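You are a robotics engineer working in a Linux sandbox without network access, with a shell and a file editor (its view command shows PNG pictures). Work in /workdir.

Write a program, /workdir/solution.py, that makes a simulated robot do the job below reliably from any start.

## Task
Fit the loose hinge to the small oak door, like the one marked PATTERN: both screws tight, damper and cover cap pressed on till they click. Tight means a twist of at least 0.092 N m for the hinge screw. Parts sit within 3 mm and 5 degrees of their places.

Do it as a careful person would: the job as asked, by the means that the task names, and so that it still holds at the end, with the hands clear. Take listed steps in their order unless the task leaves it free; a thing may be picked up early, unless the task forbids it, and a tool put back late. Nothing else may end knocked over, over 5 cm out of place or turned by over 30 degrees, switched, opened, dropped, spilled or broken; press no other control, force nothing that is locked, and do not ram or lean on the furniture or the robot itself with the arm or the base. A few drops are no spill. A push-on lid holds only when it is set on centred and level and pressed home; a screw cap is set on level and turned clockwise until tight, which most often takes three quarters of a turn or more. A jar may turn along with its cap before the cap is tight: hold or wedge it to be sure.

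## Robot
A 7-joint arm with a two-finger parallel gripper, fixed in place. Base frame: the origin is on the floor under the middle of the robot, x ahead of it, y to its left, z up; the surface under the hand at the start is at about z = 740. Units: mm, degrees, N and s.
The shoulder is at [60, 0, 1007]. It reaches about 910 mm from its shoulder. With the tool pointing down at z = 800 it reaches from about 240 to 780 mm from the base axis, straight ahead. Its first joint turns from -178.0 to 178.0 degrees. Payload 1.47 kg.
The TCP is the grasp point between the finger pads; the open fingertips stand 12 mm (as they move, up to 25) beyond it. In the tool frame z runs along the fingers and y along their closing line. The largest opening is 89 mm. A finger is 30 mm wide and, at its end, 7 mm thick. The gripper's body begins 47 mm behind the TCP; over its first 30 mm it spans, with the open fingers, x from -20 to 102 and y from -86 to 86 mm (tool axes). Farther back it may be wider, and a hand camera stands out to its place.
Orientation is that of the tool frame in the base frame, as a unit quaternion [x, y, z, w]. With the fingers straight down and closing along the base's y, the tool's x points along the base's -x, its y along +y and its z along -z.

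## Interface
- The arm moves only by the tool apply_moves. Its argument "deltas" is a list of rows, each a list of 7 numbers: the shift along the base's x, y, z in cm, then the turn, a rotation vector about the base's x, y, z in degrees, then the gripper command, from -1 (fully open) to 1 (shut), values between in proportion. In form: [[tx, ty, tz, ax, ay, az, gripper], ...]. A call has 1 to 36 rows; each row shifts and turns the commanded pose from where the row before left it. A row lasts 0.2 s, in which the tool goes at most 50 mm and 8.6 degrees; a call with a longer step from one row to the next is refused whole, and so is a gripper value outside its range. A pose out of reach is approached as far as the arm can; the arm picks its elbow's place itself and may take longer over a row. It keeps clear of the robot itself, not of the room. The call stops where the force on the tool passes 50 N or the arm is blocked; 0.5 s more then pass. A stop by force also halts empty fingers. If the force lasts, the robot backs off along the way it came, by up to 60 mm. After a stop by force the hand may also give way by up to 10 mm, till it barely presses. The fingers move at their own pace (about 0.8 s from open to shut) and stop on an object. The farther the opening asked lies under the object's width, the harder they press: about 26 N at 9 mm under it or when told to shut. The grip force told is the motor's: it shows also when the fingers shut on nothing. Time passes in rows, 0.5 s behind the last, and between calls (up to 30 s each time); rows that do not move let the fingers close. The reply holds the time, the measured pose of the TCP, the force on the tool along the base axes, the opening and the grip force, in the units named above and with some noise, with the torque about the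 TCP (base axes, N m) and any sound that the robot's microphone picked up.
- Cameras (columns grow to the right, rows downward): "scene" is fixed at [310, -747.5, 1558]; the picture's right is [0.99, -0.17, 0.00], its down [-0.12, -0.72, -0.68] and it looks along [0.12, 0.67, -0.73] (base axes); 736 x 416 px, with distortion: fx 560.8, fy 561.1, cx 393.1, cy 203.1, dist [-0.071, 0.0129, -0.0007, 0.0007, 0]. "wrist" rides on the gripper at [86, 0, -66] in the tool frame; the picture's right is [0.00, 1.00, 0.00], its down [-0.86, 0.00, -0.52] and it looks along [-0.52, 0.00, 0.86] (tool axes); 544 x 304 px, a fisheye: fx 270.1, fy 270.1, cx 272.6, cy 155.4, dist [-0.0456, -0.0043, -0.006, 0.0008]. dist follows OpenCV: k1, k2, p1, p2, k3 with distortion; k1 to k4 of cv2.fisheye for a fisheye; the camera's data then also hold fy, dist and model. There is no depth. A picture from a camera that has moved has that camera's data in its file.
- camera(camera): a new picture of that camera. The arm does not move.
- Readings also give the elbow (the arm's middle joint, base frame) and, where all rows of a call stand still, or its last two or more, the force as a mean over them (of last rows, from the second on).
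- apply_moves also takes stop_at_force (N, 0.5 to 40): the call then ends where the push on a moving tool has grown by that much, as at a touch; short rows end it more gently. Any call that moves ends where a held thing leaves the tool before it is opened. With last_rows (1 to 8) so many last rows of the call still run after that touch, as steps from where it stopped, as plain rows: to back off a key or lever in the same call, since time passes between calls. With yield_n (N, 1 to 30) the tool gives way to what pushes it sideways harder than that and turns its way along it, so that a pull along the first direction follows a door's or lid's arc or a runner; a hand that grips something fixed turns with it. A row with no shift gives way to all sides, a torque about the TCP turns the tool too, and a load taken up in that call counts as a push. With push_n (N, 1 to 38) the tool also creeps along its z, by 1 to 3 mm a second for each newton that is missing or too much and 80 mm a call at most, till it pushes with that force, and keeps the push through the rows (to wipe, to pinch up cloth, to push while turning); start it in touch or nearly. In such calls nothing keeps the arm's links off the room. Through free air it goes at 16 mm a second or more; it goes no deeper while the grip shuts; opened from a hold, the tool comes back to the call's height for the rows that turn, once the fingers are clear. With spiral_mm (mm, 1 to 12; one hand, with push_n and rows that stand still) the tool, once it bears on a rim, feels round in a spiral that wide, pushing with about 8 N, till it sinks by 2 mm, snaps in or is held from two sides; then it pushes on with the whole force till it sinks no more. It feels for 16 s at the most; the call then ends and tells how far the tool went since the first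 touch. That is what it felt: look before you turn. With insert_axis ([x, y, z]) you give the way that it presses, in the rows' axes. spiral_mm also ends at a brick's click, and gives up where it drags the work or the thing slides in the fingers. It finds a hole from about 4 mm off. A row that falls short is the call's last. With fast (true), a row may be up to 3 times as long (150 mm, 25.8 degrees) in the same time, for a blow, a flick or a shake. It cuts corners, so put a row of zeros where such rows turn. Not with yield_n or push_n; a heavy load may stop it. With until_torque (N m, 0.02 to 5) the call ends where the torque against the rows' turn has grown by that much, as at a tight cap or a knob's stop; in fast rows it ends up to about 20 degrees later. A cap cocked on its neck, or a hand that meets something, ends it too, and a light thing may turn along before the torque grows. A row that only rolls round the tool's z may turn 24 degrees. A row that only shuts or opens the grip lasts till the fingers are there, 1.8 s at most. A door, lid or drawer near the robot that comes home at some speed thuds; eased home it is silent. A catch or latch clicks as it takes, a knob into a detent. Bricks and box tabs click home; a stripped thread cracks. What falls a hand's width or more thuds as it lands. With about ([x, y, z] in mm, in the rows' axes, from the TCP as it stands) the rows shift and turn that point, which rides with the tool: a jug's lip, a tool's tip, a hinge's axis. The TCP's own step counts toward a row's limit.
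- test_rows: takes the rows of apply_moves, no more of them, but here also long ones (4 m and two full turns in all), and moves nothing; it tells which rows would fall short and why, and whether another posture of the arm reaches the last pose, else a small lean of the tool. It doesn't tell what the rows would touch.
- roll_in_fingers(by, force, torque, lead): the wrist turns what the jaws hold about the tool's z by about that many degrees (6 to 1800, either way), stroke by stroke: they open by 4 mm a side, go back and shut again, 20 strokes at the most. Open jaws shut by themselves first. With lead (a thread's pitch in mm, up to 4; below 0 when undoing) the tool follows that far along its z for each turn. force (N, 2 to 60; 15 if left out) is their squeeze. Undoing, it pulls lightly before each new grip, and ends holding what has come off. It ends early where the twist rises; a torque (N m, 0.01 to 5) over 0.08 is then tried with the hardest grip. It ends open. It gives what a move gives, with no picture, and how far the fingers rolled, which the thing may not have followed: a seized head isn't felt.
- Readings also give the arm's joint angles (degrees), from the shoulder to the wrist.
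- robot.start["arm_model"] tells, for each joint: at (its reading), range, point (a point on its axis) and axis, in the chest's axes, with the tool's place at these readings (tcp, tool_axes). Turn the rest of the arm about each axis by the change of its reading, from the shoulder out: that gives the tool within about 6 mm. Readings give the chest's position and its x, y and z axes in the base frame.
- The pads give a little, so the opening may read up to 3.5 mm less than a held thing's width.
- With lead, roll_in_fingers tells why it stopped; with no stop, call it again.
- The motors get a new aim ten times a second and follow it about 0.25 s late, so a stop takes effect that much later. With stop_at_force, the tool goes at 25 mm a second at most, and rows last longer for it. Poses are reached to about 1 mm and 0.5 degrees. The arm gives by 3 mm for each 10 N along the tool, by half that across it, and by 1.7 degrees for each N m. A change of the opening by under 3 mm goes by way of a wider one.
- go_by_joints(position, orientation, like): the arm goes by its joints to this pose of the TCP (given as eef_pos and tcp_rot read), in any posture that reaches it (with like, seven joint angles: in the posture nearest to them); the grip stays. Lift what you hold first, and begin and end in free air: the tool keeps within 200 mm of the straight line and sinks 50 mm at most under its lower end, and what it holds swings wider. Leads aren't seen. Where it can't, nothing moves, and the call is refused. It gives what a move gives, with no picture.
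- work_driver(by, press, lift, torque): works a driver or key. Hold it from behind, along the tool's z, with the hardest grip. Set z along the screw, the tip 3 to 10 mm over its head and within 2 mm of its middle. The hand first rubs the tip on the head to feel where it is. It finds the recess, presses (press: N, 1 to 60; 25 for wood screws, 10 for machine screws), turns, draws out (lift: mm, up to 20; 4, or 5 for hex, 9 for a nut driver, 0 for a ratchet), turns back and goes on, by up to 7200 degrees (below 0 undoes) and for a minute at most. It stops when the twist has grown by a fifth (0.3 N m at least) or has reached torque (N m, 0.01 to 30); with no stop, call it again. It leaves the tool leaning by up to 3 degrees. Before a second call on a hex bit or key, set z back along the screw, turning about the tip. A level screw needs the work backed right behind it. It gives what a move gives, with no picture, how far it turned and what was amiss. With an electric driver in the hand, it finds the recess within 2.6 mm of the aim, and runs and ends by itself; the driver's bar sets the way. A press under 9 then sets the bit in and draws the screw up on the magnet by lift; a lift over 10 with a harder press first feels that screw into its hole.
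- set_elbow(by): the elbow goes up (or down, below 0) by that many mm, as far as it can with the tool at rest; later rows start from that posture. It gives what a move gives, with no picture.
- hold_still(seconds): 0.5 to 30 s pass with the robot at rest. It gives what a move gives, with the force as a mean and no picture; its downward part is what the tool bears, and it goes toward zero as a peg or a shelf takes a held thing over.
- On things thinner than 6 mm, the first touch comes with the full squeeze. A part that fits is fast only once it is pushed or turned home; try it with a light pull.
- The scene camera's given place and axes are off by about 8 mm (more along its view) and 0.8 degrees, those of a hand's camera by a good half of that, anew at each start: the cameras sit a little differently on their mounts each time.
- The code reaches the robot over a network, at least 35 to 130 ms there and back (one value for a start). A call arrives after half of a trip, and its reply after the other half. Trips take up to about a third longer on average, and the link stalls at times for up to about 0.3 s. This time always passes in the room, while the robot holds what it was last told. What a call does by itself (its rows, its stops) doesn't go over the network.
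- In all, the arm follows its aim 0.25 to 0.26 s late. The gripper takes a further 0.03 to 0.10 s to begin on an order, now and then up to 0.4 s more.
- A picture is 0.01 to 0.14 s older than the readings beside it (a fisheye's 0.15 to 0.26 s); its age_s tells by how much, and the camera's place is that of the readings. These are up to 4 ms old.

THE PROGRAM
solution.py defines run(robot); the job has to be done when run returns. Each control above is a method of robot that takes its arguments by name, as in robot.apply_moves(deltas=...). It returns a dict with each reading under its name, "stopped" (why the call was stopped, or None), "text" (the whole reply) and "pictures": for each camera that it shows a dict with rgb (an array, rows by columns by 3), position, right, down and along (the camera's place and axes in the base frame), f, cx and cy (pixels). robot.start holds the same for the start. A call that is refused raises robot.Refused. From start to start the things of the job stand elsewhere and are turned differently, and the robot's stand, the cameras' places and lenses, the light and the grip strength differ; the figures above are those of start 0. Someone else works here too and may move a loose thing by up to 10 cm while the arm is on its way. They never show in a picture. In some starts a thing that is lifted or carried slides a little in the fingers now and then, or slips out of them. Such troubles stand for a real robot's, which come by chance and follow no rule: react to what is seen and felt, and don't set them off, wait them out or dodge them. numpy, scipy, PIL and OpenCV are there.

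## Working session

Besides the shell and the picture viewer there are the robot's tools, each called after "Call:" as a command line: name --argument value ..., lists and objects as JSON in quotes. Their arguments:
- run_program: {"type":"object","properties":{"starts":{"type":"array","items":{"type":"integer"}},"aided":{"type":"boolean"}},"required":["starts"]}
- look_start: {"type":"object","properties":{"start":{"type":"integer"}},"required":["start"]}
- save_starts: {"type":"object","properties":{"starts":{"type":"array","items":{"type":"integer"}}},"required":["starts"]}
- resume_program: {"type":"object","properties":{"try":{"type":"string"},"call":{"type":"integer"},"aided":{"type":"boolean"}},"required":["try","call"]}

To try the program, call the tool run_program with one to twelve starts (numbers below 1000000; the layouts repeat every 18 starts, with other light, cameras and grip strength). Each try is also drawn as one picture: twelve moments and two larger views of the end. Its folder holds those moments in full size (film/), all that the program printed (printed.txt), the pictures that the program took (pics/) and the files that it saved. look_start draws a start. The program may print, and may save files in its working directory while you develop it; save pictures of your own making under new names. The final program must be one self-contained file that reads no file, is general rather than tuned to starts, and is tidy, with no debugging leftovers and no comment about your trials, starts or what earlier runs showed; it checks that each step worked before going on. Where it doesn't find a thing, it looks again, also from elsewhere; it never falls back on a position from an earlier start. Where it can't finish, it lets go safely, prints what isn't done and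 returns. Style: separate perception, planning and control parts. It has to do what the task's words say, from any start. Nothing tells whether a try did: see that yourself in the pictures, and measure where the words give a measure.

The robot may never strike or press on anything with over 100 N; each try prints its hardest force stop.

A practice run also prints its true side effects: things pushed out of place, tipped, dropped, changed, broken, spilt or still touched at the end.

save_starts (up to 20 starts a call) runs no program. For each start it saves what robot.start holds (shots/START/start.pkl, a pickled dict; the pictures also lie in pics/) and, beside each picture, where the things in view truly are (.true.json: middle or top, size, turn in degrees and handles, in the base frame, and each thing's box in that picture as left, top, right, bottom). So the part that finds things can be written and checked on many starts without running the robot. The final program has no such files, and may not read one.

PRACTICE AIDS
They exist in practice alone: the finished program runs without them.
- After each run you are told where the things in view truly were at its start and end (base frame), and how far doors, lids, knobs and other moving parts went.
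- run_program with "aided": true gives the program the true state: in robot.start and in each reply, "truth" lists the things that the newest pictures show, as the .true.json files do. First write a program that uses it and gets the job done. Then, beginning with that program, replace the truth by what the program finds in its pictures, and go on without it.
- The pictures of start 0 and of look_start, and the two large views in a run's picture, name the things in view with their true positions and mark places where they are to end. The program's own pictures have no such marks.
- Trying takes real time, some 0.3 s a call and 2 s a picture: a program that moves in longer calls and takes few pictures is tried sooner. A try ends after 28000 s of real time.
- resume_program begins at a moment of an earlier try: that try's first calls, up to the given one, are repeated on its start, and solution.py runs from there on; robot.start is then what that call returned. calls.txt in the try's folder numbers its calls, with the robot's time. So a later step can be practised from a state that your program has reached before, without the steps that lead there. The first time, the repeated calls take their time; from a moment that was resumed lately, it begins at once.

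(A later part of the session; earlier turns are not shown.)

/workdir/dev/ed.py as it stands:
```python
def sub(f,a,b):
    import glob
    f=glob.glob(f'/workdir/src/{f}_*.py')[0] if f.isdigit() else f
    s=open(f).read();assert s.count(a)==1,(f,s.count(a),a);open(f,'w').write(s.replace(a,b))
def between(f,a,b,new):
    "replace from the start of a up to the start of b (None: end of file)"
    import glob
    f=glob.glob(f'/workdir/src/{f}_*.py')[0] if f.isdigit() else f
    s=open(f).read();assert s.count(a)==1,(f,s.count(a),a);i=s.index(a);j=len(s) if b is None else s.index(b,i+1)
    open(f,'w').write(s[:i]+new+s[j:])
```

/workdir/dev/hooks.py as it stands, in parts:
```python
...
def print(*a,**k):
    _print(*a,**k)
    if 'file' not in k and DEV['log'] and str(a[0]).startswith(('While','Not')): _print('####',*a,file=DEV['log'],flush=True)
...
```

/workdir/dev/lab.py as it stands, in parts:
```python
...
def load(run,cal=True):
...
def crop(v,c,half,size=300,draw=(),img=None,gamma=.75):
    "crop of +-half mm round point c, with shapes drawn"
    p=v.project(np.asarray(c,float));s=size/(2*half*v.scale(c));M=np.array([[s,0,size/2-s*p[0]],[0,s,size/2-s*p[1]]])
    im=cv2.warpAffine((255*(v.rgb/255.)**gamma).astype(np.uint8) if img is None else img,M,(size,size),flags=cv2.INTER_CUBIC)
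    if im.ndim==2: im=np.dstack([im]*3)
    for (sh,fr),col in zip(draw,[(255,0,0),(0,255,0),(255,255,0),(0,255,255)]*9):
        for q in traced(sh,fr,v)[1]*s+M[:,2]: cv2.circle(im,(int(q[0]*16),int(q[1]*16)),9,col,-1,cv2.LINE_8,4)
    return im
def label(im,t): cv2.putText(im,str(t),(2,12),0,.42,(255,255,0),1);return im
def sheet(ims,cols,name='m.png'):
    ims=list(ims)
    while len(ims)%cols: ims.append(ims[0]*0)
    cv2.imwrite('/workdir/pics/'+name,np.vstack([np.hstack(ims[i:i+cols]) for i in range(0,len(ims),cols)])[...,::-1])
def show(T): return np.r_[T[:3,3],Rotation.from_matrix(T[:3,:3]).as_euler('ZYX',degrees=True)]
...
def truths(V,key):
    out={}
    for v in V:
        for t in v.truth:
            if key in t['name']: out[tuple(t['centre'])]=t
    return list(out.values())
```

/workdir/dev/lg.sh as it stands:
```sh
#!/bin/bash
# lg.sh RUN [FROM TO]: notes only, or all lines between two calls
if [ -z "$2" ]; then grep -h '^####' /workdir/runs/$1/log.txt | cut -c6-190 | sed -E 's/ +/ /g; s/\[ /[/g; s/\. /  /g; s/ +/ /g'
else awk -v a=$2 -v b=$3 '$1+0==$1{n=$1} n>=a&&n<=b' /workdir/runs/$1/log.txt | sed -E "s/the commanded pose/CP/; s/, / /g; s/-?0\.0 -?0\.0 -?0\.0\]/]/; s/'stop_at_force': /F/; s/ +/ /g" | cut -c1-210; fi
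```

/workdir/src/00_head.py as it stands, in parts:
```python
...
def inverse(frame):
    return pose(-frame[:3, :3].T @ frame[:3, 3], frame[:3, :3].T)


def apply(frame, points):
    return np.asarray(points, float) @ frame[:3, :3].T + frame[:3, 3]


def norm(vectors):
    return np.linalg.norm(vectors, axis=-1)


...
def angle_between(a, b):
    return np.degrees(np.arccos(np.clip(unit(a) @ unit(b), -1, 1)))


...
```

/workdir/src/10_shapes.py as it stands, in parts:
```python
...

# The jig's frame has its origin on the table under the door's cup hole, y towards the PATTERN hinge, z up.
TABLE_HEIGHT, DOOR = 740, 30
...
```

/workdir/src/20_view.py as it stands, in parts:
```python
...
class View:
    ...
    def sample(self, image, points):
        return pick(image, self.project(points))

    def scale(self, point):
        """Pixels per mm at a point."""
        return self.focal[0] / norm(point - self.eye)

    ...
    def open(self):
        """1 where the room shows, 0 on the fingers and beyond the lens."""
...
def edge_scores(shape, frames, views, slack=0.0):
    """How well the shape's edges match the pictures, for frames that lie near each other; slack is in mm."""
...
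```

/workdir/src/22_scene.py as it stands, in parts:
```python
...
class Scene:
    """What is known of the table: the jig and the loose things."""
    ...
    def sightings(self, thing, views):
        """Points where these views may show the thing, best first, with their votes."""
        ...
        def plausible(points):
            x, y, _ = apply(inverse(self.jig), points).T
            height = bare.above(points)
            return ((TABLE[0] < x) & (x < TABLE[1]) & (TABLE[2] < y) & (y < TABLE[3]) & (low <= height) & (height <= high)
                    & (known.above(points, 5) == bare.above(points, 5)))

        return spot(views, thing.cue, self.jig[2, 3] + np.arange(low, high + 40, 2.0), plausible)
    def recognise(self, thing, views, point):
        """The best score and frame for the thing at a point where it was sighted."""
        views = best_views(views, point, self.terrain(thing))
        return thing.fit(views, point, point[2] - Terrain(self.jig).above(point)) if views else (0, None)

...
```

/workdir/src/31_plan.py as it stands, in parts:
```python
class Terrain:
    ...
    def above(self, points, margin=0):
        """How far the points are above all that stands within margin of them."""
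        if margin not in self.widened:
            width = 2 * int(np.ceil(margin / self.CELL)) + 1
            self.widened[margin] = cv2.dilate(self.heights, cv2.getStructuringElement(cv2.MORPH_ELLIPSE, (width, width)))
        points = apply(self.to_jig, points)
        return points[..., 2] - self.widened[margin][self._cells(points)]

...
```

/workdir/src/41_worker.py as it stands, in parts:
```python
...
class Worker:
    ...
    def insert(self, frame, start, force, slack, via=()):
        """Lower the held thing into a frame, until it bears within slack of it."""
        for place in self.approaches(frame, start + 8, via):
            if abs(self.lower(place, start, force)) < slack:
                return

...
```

```bash
cd /workdir && cat t2.py; echo ------; cat t3.py; nproc; free -g | head -2; du -sh runs; df -h /workdir | tail -1
```

```text
exec(open('dev/lab.py').read())
def plan(K,S,th,i):
    jig=S.jig;P=Planner(K,S.terrain(th));t=time.time()
    place=jig@HINGE_PLACE@[np.eye(4),DAMPER_PLACE,CAP_PLACE,np.eye(4)][i]
    suits=(lambda hold:P.free([place@hold,shift(z=HOVER)@place@hold],GRIPS[th.shape][0].width+10).all()) if i<3 else (lambda hold:len(P.stroke(jig@shift(z=10)@SCREW_PLACES[1],hold,18))>5)
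    g=next((g for g in P.grips(th,working_grips(th)) if suits(g.hold)),None);how='direct';fr=None
    if g is None:
        for how,G in enumerate(makeshift_grips(th)):
            g=next((g for g in P.grips(th,G) if P.parking(th,lined_up(g.hold,th.shape)) is not None),None)
            if g: fr=P.parking(th,lined_up(g.hold,th.shape));how=how,show(inverse(jig)@fr).round().tolist();break
    if g is None or g.cost>6: print(L,th.shape.name,show(inverse(jig)@th.frame).round(),how,g and (show(inverse(jig)@th.frame@g.hold@turn(x=180)).round().tolist()[3:],g.width,g.spare,g.cost),round(time.time()-t,1))
    return fr
import warnings;warnings.simplefilter('ignore')
for L,(jig,out) in pickle.load(open('dev/frames.pkl','rb')).items():
    if len(sys.argv)>1 and str(L) not in sys.argv: continue
    K=Kinematics(pickle.load(open(f'shots/{L}/start.pkl','rb')));S=Scene(jig)
    for i,fr in out: S.parts[i].frame=fr
    if 'x' in sys.argv:
        S.hinge.frame=jig@HINGE_PLACE
        for i in (1,2,3):
            th=S.parts[i];old=th.frame
            for spot in (shift(-200,60,0),shift(-43,90,12)):
              for rest in RESTS[th.shape][1:]:
                th.frame=jig@spot@turn(z=70)@resting(th.shape,rest);print('--')
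                for k in range(4):
                    th.frame=plan(K,S,th,i)
                    if th.frame is None: break
            th.frame=old
        continue
    for i,fr in out:
        th=S.parts[i];th.frame=fr
        if i: S.hinge.frame=jig@HINGE_PLACE
        plan(K,S,th,i)
------
exec(open('dev/lab.py').read())
ims=[]
for run in sys.argv[1:]:
  V,jig=load(run)
  for v in V:
    if 'held' not in v.p: continue
    shape={s.name:s for s in (HINGE,SCREW,DAMPER,CAP,DRIVER)}[v.p['held']];hold=v.p['hold']
    t0=time.time()
    frame,pads=v.tool@inverse(hold),v.tool@shift(z=18)
    small=np.array([pads@shift(x,0,z)@inverse(pads) for x in np.arange(-3.2,3.3,1.6) for z in np.arange(-3.2,3.3,1.6)])
    groups=[small@nudge(frame,(x,0,z,0,p,0),pads) for x in range(-24,25,8) for z in range(-32,25,8) for p in range(-30,31,10)]
    sc=[edge_scores(shape,g,[v],.6) for g in groups];res=[]
    for i in np.argsort([-s.max() for s in sc])[:6]:
        f=align(shape,groups[i][sc[i].argmax()],[v],(3,.3,3,0,5,0),(2,1.5,1,1),pads);res.append((edge_scores(shape,[f],[v])[0],f))
    s,f=max(res,key=score_of)
    f0=align(shape,frame,[v],(.5,.3,.5,0,.5,0),(1.5,1,1),pads);s0=edge_scores(shape,[f0,frame],[v])
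    d=lambda f:show(inverse(pads)@f@inverse(frame)@pads).round(1)
    print(run,shape.name,s0,d(f0),'best %.2f'%s,d(f),'%.1fs'%(time.time()-t0),len(traced(shape,f,v)[0]))
    ims.append(crop(v,apply(v.tool,(0,0,15 if shape is not DRIVER else 90)),45 if shape is not DRIVER else 60,400,[(shape,f0),(shape,f)]))
sheet(ims,3)
2
               total        used        free      shared  buff/cache   available
Mem:               3           0           3           0           0           3
1.1G	runs
/dev/vda        252G  2.5G   79G   3% /
```

```bash
cd /workdir && python - <<'E'
import sys;sys.path.insert(0,'dev')
from ed import *
sub('22','''            x, y, _ = apply(inverse(self.jig), points).T
            height = bare.above(points)
            return ((TABLE[0] < x) & (x < TABLE[1]) & (TABLE[2] < y) & (y < TABLE[3]) & (low <= height) & (height <= high)
                    & (known.above(points, 5) == bare.above(points, 5)))
''','''            local, height = apply(inverse(self.jig), points), bare.above(points)
            return (over(local, [TABLE]) & ~over(local, KEEP_OUT) & (low <= height) & (height <= high)
                    & (known.above(points, 5) == bare.above(points, 5)))
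''')
sub('10','''# The jig's frame has''','''def over(points, boxes):
    """Which of the points lie over any of the boxes."""
    x, y, _ = points.T
    return np.any([(box[0] < x) & (x < box[1]) & (box[2] < y) & (y < box[3]) for box in boxes], 0)


# The jig's frame has''')
E
ls runs; cat > t4.py <<'E'
exec(open('dev/lab.py').read())
import warnings;warnings.simplefilter('ignore')
for run in sys.argv[1:]:
    V,jig=load(run)
    views=[v for v in V if v.tag=='survey' or 'get_bearings' in v.tag]
    S=Scene(jig);print(run,len(views))
    for th in S.parts:
        key={'hinge':'loose','screw':'hinge screw'}.get(th.shape.name,th.shape.name)
        T=np.array([t['centre'] for t in truths(views,key)])
        out=[]
        for k,(p,vote) in enumerate(S.sightings(th,views)[:3]):
            sc,fr=S.recognise(th,views,p)
            if k==0: f0=fr
            d=norm(T-apply(fr,th.shape.middle)).min() if fr is not None else 99
            out.append('%s%s v%.2f s%.2f'%('OK' if d<12 else 'xx',apply(inverse(jig),p).round().astype(int).tolist(),vote,sc))
        th.frame=f0
        print('  ',th.shape.name[:6].ljust(6),' | '.join(out))
E
time python t4.py runs/025* runs/026*
```

```text
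002_start0
003_start16
004_start16
005_start16
006_start16
007_start16
008_start16
009_start16
010_start16
011_start16
012_start16
013_start16
014_start16
015_start16
016_start16
017_start13
017_start2
018_start10
018_start3
018_start4
019_start0
019_start1
019_start11
019_start12
019_start14
019_start15
019_start17
019_start5
019_start6
019_start7
019_start8
019_start9
020_start0
021_start0
022_start0
023_start0
024_start0
025_start1
025_start13
026_start1
026_start12
026_start7
runs/025_start1 14
   hinge  OK[44, 333, 37] v0.51 s0.64 | xx[-42, -58, 17] v0.35 s0.15 | xx[-24, -128, 19] v0.31 s0.13
   damper OK[-162, 69, 12] v0.75 s0.77 | xx[-35, 204, 32] v0.22 s0.21 | xx[-21, 199, 40] v0.20 s0.23
   cover  OK[-101, 305, 8] v0.87 s0.66 | OK[-87, 298, 12] v0.85 s0.65 | xx[-149, 89, 4] v0.83 s0.43
   screw  OK[-156, -160, 10] v0.91 s0.65 | OK[-119, -7, 14] v0.84 s0.79 | OK[-163, -173, 4] v0.42 s0.37
   screw  OK[-119, -7, 14] v0.84 s0.79 | OK[-150, -151, 14] v0.58 s0.59 | OK[-163, -171, 2] v0.47 s0.43
runs/025_start13 14
   hinge  xx[-44, -59, 17] v0.46 s0.13 | OK[10, 333, 25] v0.42 s0.73 | xx[49, -65, 39] v0.35 s0.28
   damper OK[-68, 311, 12] v0.80 s0.69 | xx[-55, 306, 16] v0.49 s0.48 | OK[-62, 324, 8] v0.42 s0.71
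   cover  OK[-186, 179, 4] v0.89 s0.75 | OK[-173, 168, 12] v0.78 s0.75 | xx[69, 360, 14] v0.49 s0.32
   screw  OK[-152, -151, 10] v0.91 s0.97 | OK[-124, 150, 12] v0.77 s0.88 | xx[-1, 317, 14] v0.34 s0.46
   screw  OK[-124, 150, 12] v0.77 s0.88 | OK[-146, -142, 10] v0.37 s0.87 | OK[-162, -158, 2] v0.36 s0.93
runs/026_start1 14
   hinge  OK[44, 333, 37] v0.50 s0.66 | xx[-42, -58, 17] v0.38 s0.15 | xx[-23, -127, 19] v0.30 s0.14
   damper OK[-161, 70, 14] v0.75 s0.76 | xx[-35, 204, 32] v0.22 s0.21 | xx[-29, 218, 20] v0.10 s0.29
   cover  OK[-101, 305, 6] v0.87 s0.62 | xx[-149, 89, 4] v0.83 s0.43 | OK[-86, 298, 10] v0.83 s0.62
   screw  OK[-156, -160, 8] v0.92 s0.53 | OK[-120, -8, 14] v0.84 s0.78 | OK[-148, -148, 14] v0.47 s0.51
   screw  OK[-120, -8, 14] v0.84 s0.78 | OK[-162, -167, 2] v0.58 s0.46 | OK[-151, -146, 10] v0.33 s0.53
runs/026_start12 14
   hinge  OK[76, 333, 27] v0.61 s0.86 | xx[-43, -58, 17] v0.36 s0.14 | xx[-43, -113, 19] v0.33 s0.25
   damper OK[-118, 139, 18] v0.67 s0.64 | OK[-133, 143, 8] v0.45 s0.64 | xx[-36, 204, 32] v0.27 s0.18
   cover  OK[196, 283, 4] v0.89 s0.67 | OK[190, 269, 14] v0.76 s0.67 | xx[76, 376, 6] v0.53 s0.24
   screw  OK[-158, -66, 12] v0.84 s0.93 | OK[69, -181, 12] v0.41 s1.20 | xx[42, -73, 36] v0.36 s0.77
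   screw  OK[69, -181, 12] v0.41 s1.20 | xx[42, -73, 36] v0.36 s0.77 | xx[40, -54, 36] v0.30 s0.62
runs/026_start7 14
   hinge  OK[218, 301, 23] v0.83 s1.03 | xx[-43, -58, 17] v0.36 s0.16 | xx[50, -65, 39] v0.32 s0.24
   damper OK[-112, 67, 20] v0.67 s0.45 | xx[-127, 68, 8] v0.39 s0.37 | xx[-35, 203, 32] v0.27 s0.19
   cover  OK[-38, 270, 14] v0.62 s0.61 | OK[-42, 283, 6] v0.52 s0.61 | OK[-22, 273, 14] v0.51 s0.61
   screw  OK[-123, -73, 10] v0.80 s1.11 | OK[138, -120, 12] v0.67 s1.19 | xx[40, -72, 36] v0.38 s0.78
   screw  OK[138, -120, 12] v0.67 s1.19 | xx[40, -72, 36] v0.38 s0.78 | xx[60, 228, 36] v0.36 s0.59
real	2m26.527s
user	2m35.105s
sys	0m0.637s
```

```bash
cd /workdir && cat > t5.py <<'E'
exec(open('dev/lab.py').read())
import warnings;warnings.simplefilter('ignore')
ims=[]
for run in sys.argv[1:]:
    V,jig=load(run)
    L=[v for v in V if 'locate' in v.tag and 'leads' not in v.tag]
    trip=[[v for v in V if 'get_bearings' in v.tag][-3:]]+[L[i:i+3] for i in range(0,min(len(L),21),3)]
    for views in trip:
        S=Scene(jig)
        for t,f in zip(S.parts,views[-1].p['frames']): t.frame=f
        for t in S.screws: t.frame=None
        th=S.screws[0]
        T=np.array([t['centre'] for t in truths(views,'')]+[[0,0,0]])
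        for p,vote in S.sightings(th,views)[:4]:
            if norm(T-p).min()<25 or np.mean([v.scale(p) for v in views])<1.3: continue
            sc,fr=S.recognise(th,views,p)
            if sc+vote>.95:
                print(run,apply(inverse(jig),p).round(),'%.2f %.2f'%(vote,sc),show(inverse(jig)@fr).round())
                ims.append(label(crop(views[-1],p,25,220,[(SCREW,fr)]),'%s %.2f'%(apply(inverse(jig),p).round()[:2],sc+vote)))
sheet(ims[:24],6)
E
time python t5.py runs/025_start13 runs/026*
```

```text
runs/025_start13 [ 52. 253.  36.] 0.51 0.98 [  41.  253.   39. -170.   80.    0.]
runs/025_start13 [ 39. 236.  36.] 0.50 0.75 [ 42. 252.  39.  93.  80.   0.]
runs/026_start12 [ 42. -73.  36.] 0.42 0.90 [ 41. -67.  39. 160.  80.   0.]
runs/026_start12 [ 40. -56.  36.] 0.36 0.79 [  40.  -67.   39. -174.   80.    0.]
runs/026_start12 [ 41. 200.  36.] 0.40 0.68 [ 44. 205.  45.   3.   0.   0.]
runs/026_start12 [ 34. 359.   6.] 0.22 0.93 [ 26. 367.  15.  -3.   0.   0.]
runs/026_start12 [ 56. -46.  36.] 0.58 0.68 [ 55. -48.  39. 103.  80.   0.]
runs/026_start12 [-10.  24.  40.] 0.32 0.77 [-0. 30. 35. 84. 80.  0.]
runs/026_start7 [ 40. -72.  36.] 0.47 0.85 [ 42. -67.  39. 156.  80.   0.]
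runs/026_start7 [ 36. -60.  38.] 0.57 0.71 [ 41. -71.  36. -87.  80.   0.]
runs/026_start7 [  2. -39.  40.] 0.48 1.26 [  0. -29.  35. 176.  80.   0.]
real	0m9.875s
user	0m14.552s
sys	0m0.262s
```

View /workdir/pics/m.png

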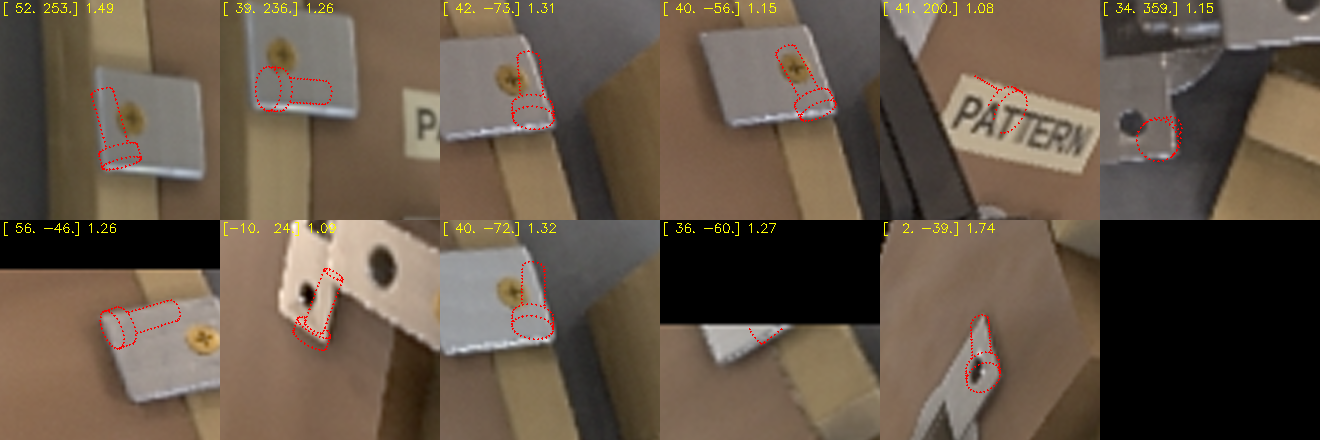

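```bash
cd /workdir && dev/lg.sh 026_start1 | cut -c1-170
```

```text
[45] == seat the hinge clock 61.8 real 53
[54] examine hinge at [55 323 21.] 1.89 [82.4 299.2 17.9 -40.5 -2.1 1.2] mid [55.1 322.4 21.3] true [54.9 324 22.1] yaw -130 tilt 3
[54] grip hinge (array([-42., 0., 34., 0., 0., -0.]), 18, 16, 6)
[58] shows hinge True 1.06 mid [55.1 322.4 21.3] true [54.9 324 22.1] yaw -130 tilt 3
[64] shows hinge True 0.73 mid [-36.2 0 59 ] true [-37.1 0.1 56.1] yaw -90 tilt 1
[66] lower hinge 3.1 [1.07 -0.14] 
[68] lower hinge 3.3 [1.37 -0.11] 
[71] lower hinge 3.0 [1.24 -0.07] 
[74] lower hinge 2.9 [0.93 0.49] 
[77] lower hinge 2.6 [0.46 -0.19] 
[81] hold hinge change [-0.6 -0.5 -3 0 0 -0 ] mid [-29.8 20.1 68.5] true [-30.7 20.6 69.1] yaw -90 tilt 1
[85] lower hinge -0.5 [0.8 0.01] 
[97] examine hinge at [-35 0 36.] 1.95 [0.5 0.1 31.9 -0.3 0.1 0.4] mid [-35.2 0.3 36.7] true [-35.7 0.1 36.1] yaw -90 tilt 0
[98] == set the first screw clock 155.8 real 112
[107] examine screw at [-120 -8 8.] 1.92 [-119.1 -7.9 15 -42 0 0 ] mid [-119.1 -7.9 8.3] true [-118.4 -7.6 8.1] yaw -71 tilt 0
[107] grip screw (array([0., 0., 19., 45., 0., -0.]), 9, 12, 0)
[112] shows screw True 0.31 mid [-119.1 -7.9 8.3] true [-118.4 -7.6 8.1] yaw -71 tilt 0
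[119] shows screw False 0.12 mid [4.8 24 51.8] true [4.6 24.9 77.1] yaw 8 tilt 0
[123] hold screw change [-16 -16.8 9.3 0 0 0 ] mid [2.9 69 72.4] true [5.4 92 88.1] yaw 9 tilt 0
While trying to set the first screw: the screw has slid too far in the fingers.
[130] lower screw -0.3 [-0.54 -0.46] 
[142] examine screw at [-139 -3 8.] 1.88 [-162.7 -9.4 15 -48 0 0 ] mid [-162.7 -9.4 8.3] true [-161.5 -8.3 8.1] yaw 120 tilt 0
[142] grip screw (array([0., 0., 19., 15., 0., -0.]), 9, 12, 0)
[146] shows screw True 0.57 mid [-162.7 -9.4 8.3] true [-161.5 -8.3 8.1] yaw 120 tilt 0
[153] shows screw True 0.33 mid [5.9 25.9 52.3] true [6 26.3 53.1] yaw -124 tilt 5
[155] lower screw 2.5 [0.22 0.26] 
[157] lower screw 2.8 [0.35 0.31] 
[160] lower screw 2.7 [0.19 0.01] 
[163] lower screw 0.5 [-0.02 0.17] 
[166] bites True
[169] finger pitch 0 stroke 90
[187] proud 3.9
[199] proud -0.4
[199] == set the second screw clock 386.1 real 245
[210] examine screw at [-153 -158 8.] 1.67 [-155 -159.8 15 -48 0 0 ] mid [-155 -159.8 8.3] true [-154.5 -159.6 8.1] yaw -155 tilt 0
[210] grip screw (array([0., 0., 19., 0., 0., -0.]), 9, 12, 0)
[214] shows screw True 0.65 mid [-155 -159.8 8.3] true [-154.5 -159.6 8.1] yaw -155 tilt 0
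[221] shows screw True 0.50 mid [6.6 -24.7 52.4] true [6 -24.6 53.1] yaw -104 tilt 0
[223] lower screw 2.4 [0.07 -0.33] 
[225] lower screw 0.2 [0.18 0.3 ] 
[228] bites True
[231] finger pitch 0 stroke 60
[255] proud 4.7
[274] proud 0.1
[274] == tighten the screws clock 586.7 real 368
[274] grip screwdriver (array([-3.2, 1.3, 139.4, -22.5, -20 , -0 ]), 27, 18, 20)
[280] shows screwdriver True 0.34 mid [35.5 -130 93 ] true [35 -130 93.1] yaw 0 tilt 1
[286] shows screwdriver True 0.40 mid [5.3 23.9 134.7] true [4.6 23.5 135.1] yaw 45 tilt 1
[288] lower screwdriver 0.9 [0.38 -0.32] 
[290] tight
[293] shows screwdriver True 0.43 mid [5.5 -24.5 135.8] true [4.6 -24.6 136.1] yaw 42 tilt 0
[295] lower screwdriver 1.9 [0.85 -0.62] 
[299] lower screwdriver 0.4 [0.77 -0.77] 
[301] tight
[304] shows screwdriver True 0.65 mid [35.9 -129.3 160.9] true [35 -128.6 161.1] yaw 1 tilt 1
[306] lower screwdriver 0.1 [1.43 -0.49] 
[308] == press the damper on clock 651.4 real 414
[320] examine hinge at [-35 0 37.] 1.81 [0.2 -0.1 31.4 -2.1 0.4 0.3] mid [-35.4 1.2 36.4] true [-35.7 1.5 36.1] yaw -92 tilt 0
[329] examine damper at [-169 71 10.] 1.56 [-161.4 69.4 0 171.2 0 0 ] mid [-169.4 70.7 10.1] true [-168.6 70.9 10.1] yaw 81 tilt 0
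[329] grip damper (array([0., 0., 28., 180., 0., 0.]), 24, 16, 0)
[333] shows damper True 0.79 mid [-169.4 70.7 10.1] true [-168.6 70.9 10.1] yaw 81 tilt 0
While trying to press the damper on: it slipped out of the fingers.
[350] examine hinge at [-35 1 36.] 1.83 [0.1 -0.2 31.6 -2.2 0.3 0.4] mid [-35.5 1.1 36.6] true [-35.7 1.5 36.1] yaw -92 tilt 0
[359] examine damper at [-109 49 5.] 0.00 true [-152.3 84.3 10.1] yaw 56 tilt 0
[380] examine damper at [-147 79 14.] 1.61 [-146.3 79.9 0 146.6 0 0 ] mid [-153 84.3 10.1] true [-152.3 84.3 10.1] yaw 56 tilt 0
[380] grip damper (array([0., 0., 28., 180., 0., 0.]), 24, 16, 0)
[386] shows damper True 0.86 mid [-153 84.3 10.1] true [-152.3 84.3 10.1] yaw 56 tilt 0
[392] shows damper True 0.75 mid [-23.6 0.5 78.3] true [-24.4 0.1 79.1] yaw -92 tilt 1
[394] lower damper -0.2 [0.91 0.3 ] snap
[404] shows damper True 0.90 mid [-22.7 0.5 54.5] true [-22.2 0.8 55.1] yaw -93 tilt 0
[405] == press the cover cap on clock 777.8 real 495
[416] examine cover cap at [-92 304 6.] 1.69 [-91.6 304.2 0 -2.7 0 0 ] mid [-91.6 304.2 6.1] true [-90.8 304.2 6.1] yaw -93 tilt 0
[416] grip cover cap (array([0., 0., 27., 0., 0., -0.]), 24, 16, 0)
[422] shows cover cap True 0.79 mid [-91.6 304.2 6.1] true [-90.8 304.2 6.1] yaw -93 tilt 0
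[429] shows cover cap True 0.43 mid [-69.5 2.2 75 ] true [-68.9 2.3 72.1] yaw -92 tilt 1
[431] lower cover cap 3.0 [0.24 0.2 ] snap
[440] shows cover cap True 0.70 mid [-69.7 2.3 50.7] true [-69.6 3 51.1] yaw -92 tilt 0
[441] == withdraw clock 824.1 real 525
[444] real 527
```

```bash
cd /workdir && dev/lg.sh 026_start1 112 132; dev/lg.sh 026_start1 333 342;  dev/lg.sh 026_start1 274 308
```

```text
113 172.7 apply 8 [0.0 0.0 -32.0 ] {F6} -> [-119.1 -8.5 34.7] hd 3 F [-0.4 0.6 -0.8] Mz -0.02 gap 20.9 q [13 34 1 104 -1 43 -33] 
114 173.9 apply 1 [0.0 0.0 0.0 ] -> [-119.1 -8.5 34.7] hd 3 F [-0.14 -0.26 0.05] Mz 0.01 gap 8.7 q [13 34 1 104 -1 42 -33] 
115 175.0 apply 3 [0.0 0.0 12.0 ] -> [-119.1 -8.4 47.1] hd 3 F [-0.4 -0.5 -0.6] Mz 0.0 gap 8.7 q [13 32 1 103 -1 44 -33] 
116 180.7 apply 24 [65.9 111.0 40.1 -0.0 -0.0 79.2] -> [5.3 24.2 85.3] hd 82 F [-0.1 -0.2 -0.4] Mz -0.04 gap 8.4 q [12 50 17 69 -14 64 -98] 
117 181.7 apply 2 [0.0 0.0 -7.4 ] {F6} -> [5.0 23.8 78.5] hd 82 F [0.4 -0.3 0.3] Mz 0.02 gap 8.4 q [12 50 17 69 -14 63 -98] 
118 182.4 apply 1 [0.0 0.0 0.0 ] -> [4.9 23.9 78.2] hd 82 F [0.15 -0.12 0.41] Mz 0.01 gap 8.4 q [12 50 17 69 -14 63 -98] 
#### [119] shows screw False 0.12 mid [ 4.8 24. 51.8] true [ 4.6 24.9 77.1] yaw 8 tilt 0
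120 184.4 apply 6 [-48.1 48.7 11.4 ] -> [5.2 92.2 90.5] hd 82 F [-0.2 0.3 0.0] Mz -0.03 gap 8.4 q [15 44 18 78 -14 60 -92] 
121 185.1 apply 1 [0.0 0.0 0.0 ] -> [5.6 92.0 89.6] hd 82 F [-0.3 0.04 -0.04] Mz 0.02 gap 8.4 q [15 44 18 78 -14 60 -92] 
123 190.0 apply 29 [0.1 0.4 -54.7 0.0 -0.1 -0.0] {F3} -> [6.4 92.4 55.9] hd 82 F [-0.4 0.1 1.7] Mz 0.01 gap 8.4 q [15 47 18 79 -15 56 -91] ['stopped in row 21: force r']
#### [123] hold screw change [-16. -16.8 9.3 0. 0. 0. ] mid [ 2.9 69. 72.4] true [ 5.4 92. 88.1] yaw 9 tilt 0
124 191.0 apply 1 [0.0 0.0 10.0 ] -> [5.7 93.0 65.8] hd 82 F [0.2 0.4 -0.2] Mz -0.03 gap 8.4 q [15 46 18 79 -15 57 -91] 
#### While trying to set the first screw: the screw has slid too far in the fingers.
125 192.0 apply 2 [0.0 0.0 0.0 ] -> [6.1 92.6 66.1] hd 82 F [0.03 -0.13 -0.11] Mz 0.02 gap 8.4 q [15 46 18 79 -15 57 -91] 
126 192.9 apply 2 [0.0 0.0 15.0 ] -> [5.6 92.8 80.8] hd 82 F [0.5 -0.1 -1.3] Mz -0.01 gap 8.4 q [15 45 18 79 -15 59 -91] 
127 200.9 apply 36 [-44.6 -180.6 -47.5 -1.2 -1.1 -234.9] -> [-151.5 -3.8 33.8] hd -153 F [0.8 -0.5 1.4] Mz 0.03 gap 7.9 q [37 32 -25 111 20 41 108] 
128 201.9 apply 2 [-2.5 -10.0 3.9 0.1 -0.1 -13.4] -> [-160.2 -9.7 37.6] hd -166 F [-0.2 0.6 0.3] Mz -0.01 gap 7.9 q [39 32 -29 112 23 42 117] 
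129 202.8 apply 2 [0.0 0.0 -6.0 ] {F6} -> [-160.7 -10.2 31.3] hd -166 F [-0.4 -0.2 0.3] Mz 0.01 gap 7.9 q [39 33 -29 112 24 41 117] 
130 206.8 apply 18 [-0.8 0.1 -9.9 -0.0 -0.0 -0.1] {F3} -> [-161.1 -8.8 25.1] hd -166 F [-0.6 0.4 0.9] Mz 0.02 gap 7.9 q [39 33 -29 112 24 41 117] ['stopped in row 17: force r']
#### [130] lower screw -0.3 [-0.54 -0.46] 
131 207.7 apply 1 [0.0 0.0 0.0 ] -> [-161.0 -8.8 25.4] hd -166 F [-0.16 0.51 0.57] Mz 0.01 gap 18.0 q [39 33 -29 112 24 41 117] 
132 208.9 apply 3 [-0.0 0.0 32.0 ] -> [-160.9 -9.2 56.9] hd -166 F [0.6 -0.7 0.2] Mz 0.05 gap 18.0 q [40 30 -31 112 22 44 119] 
334 681.7 apply 8 [0.0 0.0 -32.0 ] {F6} -> [-161.3 69.2 28.0] hd -9 F [0.3 0.7 -0.6] Mz -0.01 gap 40.0 q [18 24 1 122 -1 35 -16] 
335 682.9 apply 1 [0.0 0.0 0.0 ] -> [-161.2 69.2 28.0] hd -9 F [-0.06 0.04 0.03] Mz -0.01 gap 24.2 q [18 24 1 122 -1 34 -16] 
336 684.0 apply 3 [0.0 0.0 12.0 ] -> [-161.4 69.3 40.1] hd -9 F [-0.1 0.1 -0.3] Mz -0.01 gap 24.2 q [18 22 1 122 -1 36 -16] 
337 687.3 apply 29 [140.9 43.9 56.1 -0.6 0.5 -173.3] -> [-106.9 41.3 82.8] hd -79 F [0.2 -0.3 0.2] Mz 0.02 gap 0.2 q [29 27 -11 106 7 48 49] ['stopped in row 14: the held thing left the tool; CP is now the meas
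#### While trying to press the damper on: it slipped out of the fingers.
338 688.3 apply 2 [0.0 0.0 0.0 ] -> [-107.9 41.2 82.5] hd -79 F [0.03 -0.23 -0.05] Mz 0.02 gap 0.2 q [29 27 -11 106 7 48 48] 
339 689.3 apply 1 [0.0 0.0 0.0 ] -> [-107.9 41.2 82.4] hd -79 F [0.1 -0.15 0.14] Mz 0.01 gap 7.9 q [29 27 -11 106 7 48 48] 
340 690.3 apply 2 [0.0 0.0 15.0 ] -> [-108.2 41.4 98.1] hd -79 F [0.9 0.2 -0.3] Mz 0.01 gap 7.9 q [29 26 -11 106 7 50 49] 
341 693.6 go_by 1 [0 0 0 0 0 0] -> [-33.9 20.0 127.2] hd 56 F [-0.3 -0.1 -0.5] Mz 0.01 gap 7.9 q [20 34 2 88 -9 54 -74] 
342 695.2 apply 1 [0.0 0.0 0.0 ] -> [-34.0 20.1 127.3] hd 56 F [0.06 0.08 -0.09] Mz 0.0 gap 88.6 q [20 34 2 88 -9 54 -73] 
274 586.7 apply 2 [0.0 0.0 14.6 ] -> [6.4 -24.0 76.3] hd 4 F [-0.6 0.1 -0.3] Mz -0.01 gap 15.0 q [17 55 3 60 -3 66 -29] 
#### [274] proud 0.1
#### [274] == tighten the screws clock 586.7 real 368
#### [274] grip screwdriver (array([ -3.2 1.3 139.4 -22.5 -20. -0. ]) 27 18 20)
275 588.1 apply 1 [0.0 0.0 0.0 ] -> [6.5 -24.0 76.4] hd 4 F [0.05 -0.09 0.1] Mz 0.02 gap 44.7 q [17 55 3 59 -3 66 -28] 
276 589.5 apply 4 [-5.7 -1.9 150.0 ] -> [1.4 -20.7 225.9] hd 4 F [0.3 0.8 0.0] Mz 0.01 gap 44.7 q [17 52 3 40 -3 88 -29] 
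277 590.9 go_by 1 [0 0 0 0 0 0] -> [32.8 -128.5 226.5] hd -22 F [1.1 0.3 1.1] Mz -0.02 gap 44.7 q [11 51 1 48 3 62 -12] 
278 591.6 apply 1 [0.0 0.0 -15.3 ] -> [32.2 -128.3 211.9] hd -22 F [-0.7 0.6 0.2] Mz -0.01 gap 44.7 q [11 50 1 52 3 58 -13] 
279 592.4 apply 1 [0.0 0.0 0.0 ] -> [32.2 -128.1 211.3] hd -22 F [-0.12 0.05 0.05] Mz -0.03 gap 44.7 q [11 50 1 52 3 58 -13] 
#### [280] shows screwdriver True 0.34 mid [ 35.5 -130. 93. ] true [ 35. -130. 93.1] yaw 0 tilt 1
281 596.5 apply 17 [0.0 0.0 -66.0 ] {F6} -> [32.0 -128.8 145.0] hd -22 F [0.6 0.1 1.0] Mz -0.02 gap 44.7 q [10 52 2 60 4 49 -13] 
282 597.8 apply 1 [0.0 0.0 0.0 ] -> [32.0 -128.7 145.1] hd -22 F [-0.16 0.0 0.23] Mz 0.0 gap 26.7 q [10 52 2 60 4 49 -13] 
283 599.0 apply 3 [0.0 0.0 12.0 ] -> [32.0 -128.6 156.9] hd -22 F [0.1 0.6 -1.4] Mz 0.02 gap 26.7 q [10 51 2 59 3 50 -13] 
284 602.2 apply 13 [-128.0 85.9 29.7 0.4 0.5 44.7] -> [2.2 22.3 186.5] hd 22 F [-0.6 0.4 0.0] Mz 0.01 gap 26.7 q [4 32 18 86 7 50 -53] 
285 603.0 apply 1 [0.0 0.0 0.0 ] -> [1.8 22.5 186.8] hd 22 F [-0.16 0.18 -0.42] Mz 0.0 gap 26.7 q [4 32 18 86 7 50 -53] 
#### [286] shows screwdriver True 0.40 mid [ 5.3 23.9 134.7] true [ 4.6 23.5 135.1] yaw 45 tilt 1
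287 604.1 apply 2 [0.0 0.0 -8.0 ] {F6} -> [2.5 22.7 178.8] hd 22 F [-0.4 -0.4 -0.8] Mz -0.03 gap 26.7 q [4 33 18 87 7 49 -53] 
288 607.7 apply 18 [0.1 -0.0 -10.2 -0.0 -0.1 0.0] {F4} -> [3.2 22.5 174.0] hd 22 F [0.4 -0.1 0.4] Mz 0.03 gap 26.7 q [4 33 18 87 7 48 -53] ['stopped in row 15: force r']
#### [288] lower screwdriver 0.9 [ 0.38 -0.32] 
289 609.5 apply 25 [-2.0 4.8 -3.5 0.0 -0.0 -90.0] {'until_torque': 0.25} -> [2.4 23.2 173.1] hd 11 F [0.6 -0.5 0.4] Mz 0.0 gap 26.7 q [7 30 15 91 7 43 -41] ['stopped in row 6: the torque grew by the amount aske
290 610.8 apply 4 [0.0 0.0 14.0 ] -> [2.3 23.1 187.7] hd 11 F [-0.3 -0.3 0.0] Mz -0.01 gap 26.7 q [7 30 15 90 7 45 -41] 
#### [290] tight
291 612.3 apply 4 [34.3 -34.2 0.0 -0.3 0.1 8.0] -> [2.4 -25.4 188.2] hd 19 F [0.3 0.7 -1.2] Mz -0.01 gap 26.7 q [2 36 16 79 7 52 -53] 
292 613.1 apply 1 [0.0 0.0 0.0 ] -> [1.9 -25.5 187.9] hd 19 F [0.15 -0.06 -0.85] Mz -0.02 gap 26.7 q [2 36 16 79 7 52 -53] 
#### [293] shows screwdriver True 0.43 mid [ 5.5 -24.5 135.8] true [ 4.6 -24.6 136.1] yaw 42 tilt 0
294 614.1 apply 2 [0.0 0.0 -7.9 ] {F6} -> [1.9 -25.5 179.9] hd 19 F [-0.2 0.4 -1.1] Mz 0.01 gap 26.7 q [2 36 16 80 7 51 -53] 
295 617.6 apply 19 [0.1 0.3 -10.8 -0.0 0.0 -0.1] {F4} -> [3.1 -25.0 175.0] hd 19 F [-0.8 0.0 0.1] Mz 0.0 gap 26.7 q [3 37 16 80 7 51 -53] ['stopped in row 15: force r']
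#### [295] lower screwdriver 1.9 [ 0.85 -0.62] 
296 623.2 apply 25 [-1.7 5.0 -3.5 -0.0 0.0 -90.0] {'until_torque': 0.25} -> [4.2 -20.8 173.7] hd -72 F [0.4 -0.2 1.5] Mz 0.02 gap 26.7 q [35 37 -17 81 -6 50 52] 
297 626.8 apply 15 [1.7 -5.0 8.7 -0.0 -0.0 90.0] -> [2.9 -25.5 180.5] hd 18 F [0.0 0.7 -0.6] Mz 0.03 gap 26.7 q [3 37 16 80 7 52 -52] 
298 627.6 apply 1 [0.0 0.0 -1.0 ] {F6} -> [3.2 -25.5 178.9] hd 18 F [0.7 0.2 -0.8] Mz -0.01 gap 26.7 q [3 37 16 80 7 52 -52] 
299 631.1 apply 18 [-0.4 -0.1 -10.3 -0.0 -0.0 0.1] {F4} -> [2.6 -25.7 173.5] hd 18 F [-0.7 -0.2 0.6] Mz -0.04 gap 26.7 q [2 37 16 81 7 50 -53] ['stopped in row 15: force r']
#### [299] lower screwdriver 0.4 [ 0.77 -0.77] 
300 636.1 apply 25 [-1.7 5.0 -3.5 -0.0 0.0 -90.0] {'until_torque': 0.25} -> [3.4 -21.6 173.3] hd -55 F [0.7 0.7 0.0] Mz 0.01 gap 26.7 q [30 34 -12 86 -5 44 35] ['stopped in row 22: the torque grew by the amount
301 637.5 apply 4 [0.0 0.0 14.0 ] -> [3.8 -21.0 186.7] hd -55 F [0.3 -0.7 -1.4] Mz 0.01 gap 26.7 q [31 33 -12 85 -5 45 35] 
#### [301] tight
302 639.7 apply 8 [95.9 -55.4 25.8 0.0 0.4 33.1] -> [32.2 -128.0 213.8] hd -22 F [-0.1 -0.1 0.0] Mz 0.0 gap 26.7 q [10 50 2 52 3 58 -12] 
303 640.5 apply 1 [0.0 0.0 0.0 ] -> [32.3 -127.9 213.0] hd -22 F [0.07 0.16 -0.7] Mz 0.01 gap 26.7 q [10 50 2 53 3 58 -13] 
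#### [304] shows screwdriver True 0.65 mid [ 35.9 -129.3 160.9] true [ 35. -128.6 161.1] yaw 1 tilt 1
305 641.5 apply 2 [0.0 0.0 -8.0 ] {F6} -> [32.5 -127.7 204.6] hd -22 F [-0.9 0.0 -0.7] Mz 0.02 gap 26.7 q [10 50 2 54 3 57 -13] 
306 648.2 apply 29 [0.2 -0.4 -64.4 -0.1 0.1 -0.2] {F5} -> [32.5 -128.7 145.2] hd -22 F [0.9 -1.0 0.1] Mz 0.02 gap 26.7 q [10 52 2 61 3 48 -13] ['stopped in row 29: force r']
#### [306] lower screwdriver 0.1 [ 1.43 -0.49] 
307 649.5 apply 1 [0.0 0.0 0.0 ] -> [32.5 -128.7 145.2] hd -22 F [0.15 -0.19 0.17] Mz 0.01 gap 45.0 q [10 52 2 61 3 48 -13] 
308 651.4 apply 6 [-0.0 0.0 66.0 ] -> [32.2 -128.6 210.1] hd -22 F [0.6 0.3 -0.2] Mz -0.01 gap 45.0 q [11 50 2 52 3 58 -12] 
#### [308] == press the damper on clock 651.4 real 414
```

```bash
cd /workdir && python - <<'E'
exec(open('dev/lab.py').read())
V,jig=load('runs/026_start1')
ims=[]
for v in V:
    if v.p['call'] in (112,119,280,286,293,304): ims.append(label(v.rgb.copy(),v.p['call']))
sheet(ims,2)
E
```

```text
(no output)
```

View /workdir/pics/m.png

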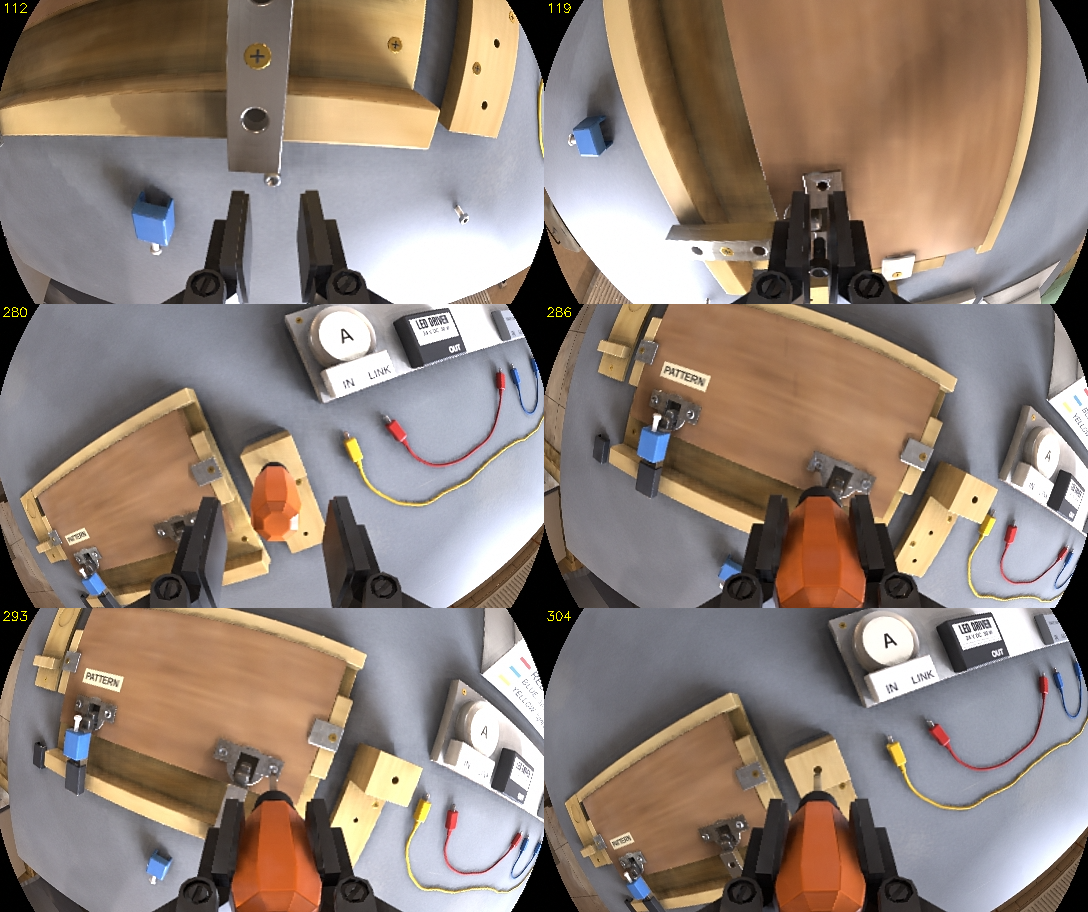

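```bash
cd /workdir && python - <<'E'
exec(open('dev/lab.py').read())
ims=[]
for run in ('runs/026_start1','runs/026_start7','runs/026_start12','runs/025_start13'):
    V,jig=load(run);fr=jig@DRIVER_PLACE;c=apply(fr,(0,0,120))
    V=[v for v in V if 'held' not in v.p and v.sample(v.open,apply(fr,[(0,0,70),(0,0,175)])).min()>.5]
    V.sort(key=lambda v:-np.sin(np.radians(angle_between(v.eye-c,Z)))*v.scale(c))
    for v in V[:2]:
        ims.append(label(crop(v,c,70,330,[(DRIVER,fr)]),'%.2f'%edge_scores(DRIVER,[fr],[v],.3)[0]))
        print(v.sample(v.true_colours,apply(fr,[(0,0,z) for z in (100,120,140,160)])).round(2).tolist())
sheet(ims,4)
E
```

```text
[[4.389999866485596, 0.800000011920929, 0.6899999976158142], [4.420000076293945, 0.75, 0.699999988079071], [4.599999904632568, 0.6200000047683716, 0.6399999856948853], [4.510000228881836, 0.6499999761581421, 0.6800000071525574]]
[[4.190000057220459, 0.3400000035762787, 0.5], [4.670000076293945, 0.3499999940395355, 0.5799999833106995], [4.610000133514404, 0.5099999904632568, 0.6399999856948853], [4.75, 0.38999998569488525, 0.6000000238418579]]
[[3.9800000190734863, 0.7599999904632568, 0.6499999761581421], [3.9600000381469727, 0.7200000286102295, 0.6499999761581421], [4.300000190734863, 0.41999998688697815, 0.5699999928474426], [4.309999942779541, 0.4300000071525574, 0.5799999833106995]]
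[[4.650000095367432, 0.46000000834465027, 0.550000011920929], [4.849999904632568, 0.3100000023841858, 0.49000000953674316], [5.03000020980835, 0.10999999940395355, 0.3499999940395355], [5.230000019073486, 0.019999999552965164, 0.23999999463558197]]
[[4.070000171661377, 0.9399999976158142, 0.7099999785423279], [4.190000057220459, 0.7599999904632568, 0.6700000166893005], [4.309999942779541, 0.6700000166893005, 0.6299999952316284], [4.320000171661377, 0.6399999856948853, 0.6600000262260437]]
[[4.110000133514404, 0.7900000214576721, 0.6499999761581421], [4.159999847412109, 0.7900000214576721, 0.6600000262260437], [4.199999809265137, 0.7799999713897705, 0.6600000262260437], [4.400000095367432, 0.550000011920929, 0.6000000238418579]]
[[4.769999980926514, 0.7599999904632568, 0.6000000238418579], [4.75, 0.75, 0.5899999737739563], [4.789999961853027, 0.6800000071525574, 0.5899999737739563], [4.699999809265137, 0.7699999809265137, 0.6100000143051147]]
[[4.590000152587891, 0.75, 0.6000000238418579], [4.590000152587891, 0.75, 0.6000000238418579], [4.639999866485596, 0.7699999809265137, 0.6000000238418579], [4.570000171661377, 0.75, 0.6100000143051147]]
```

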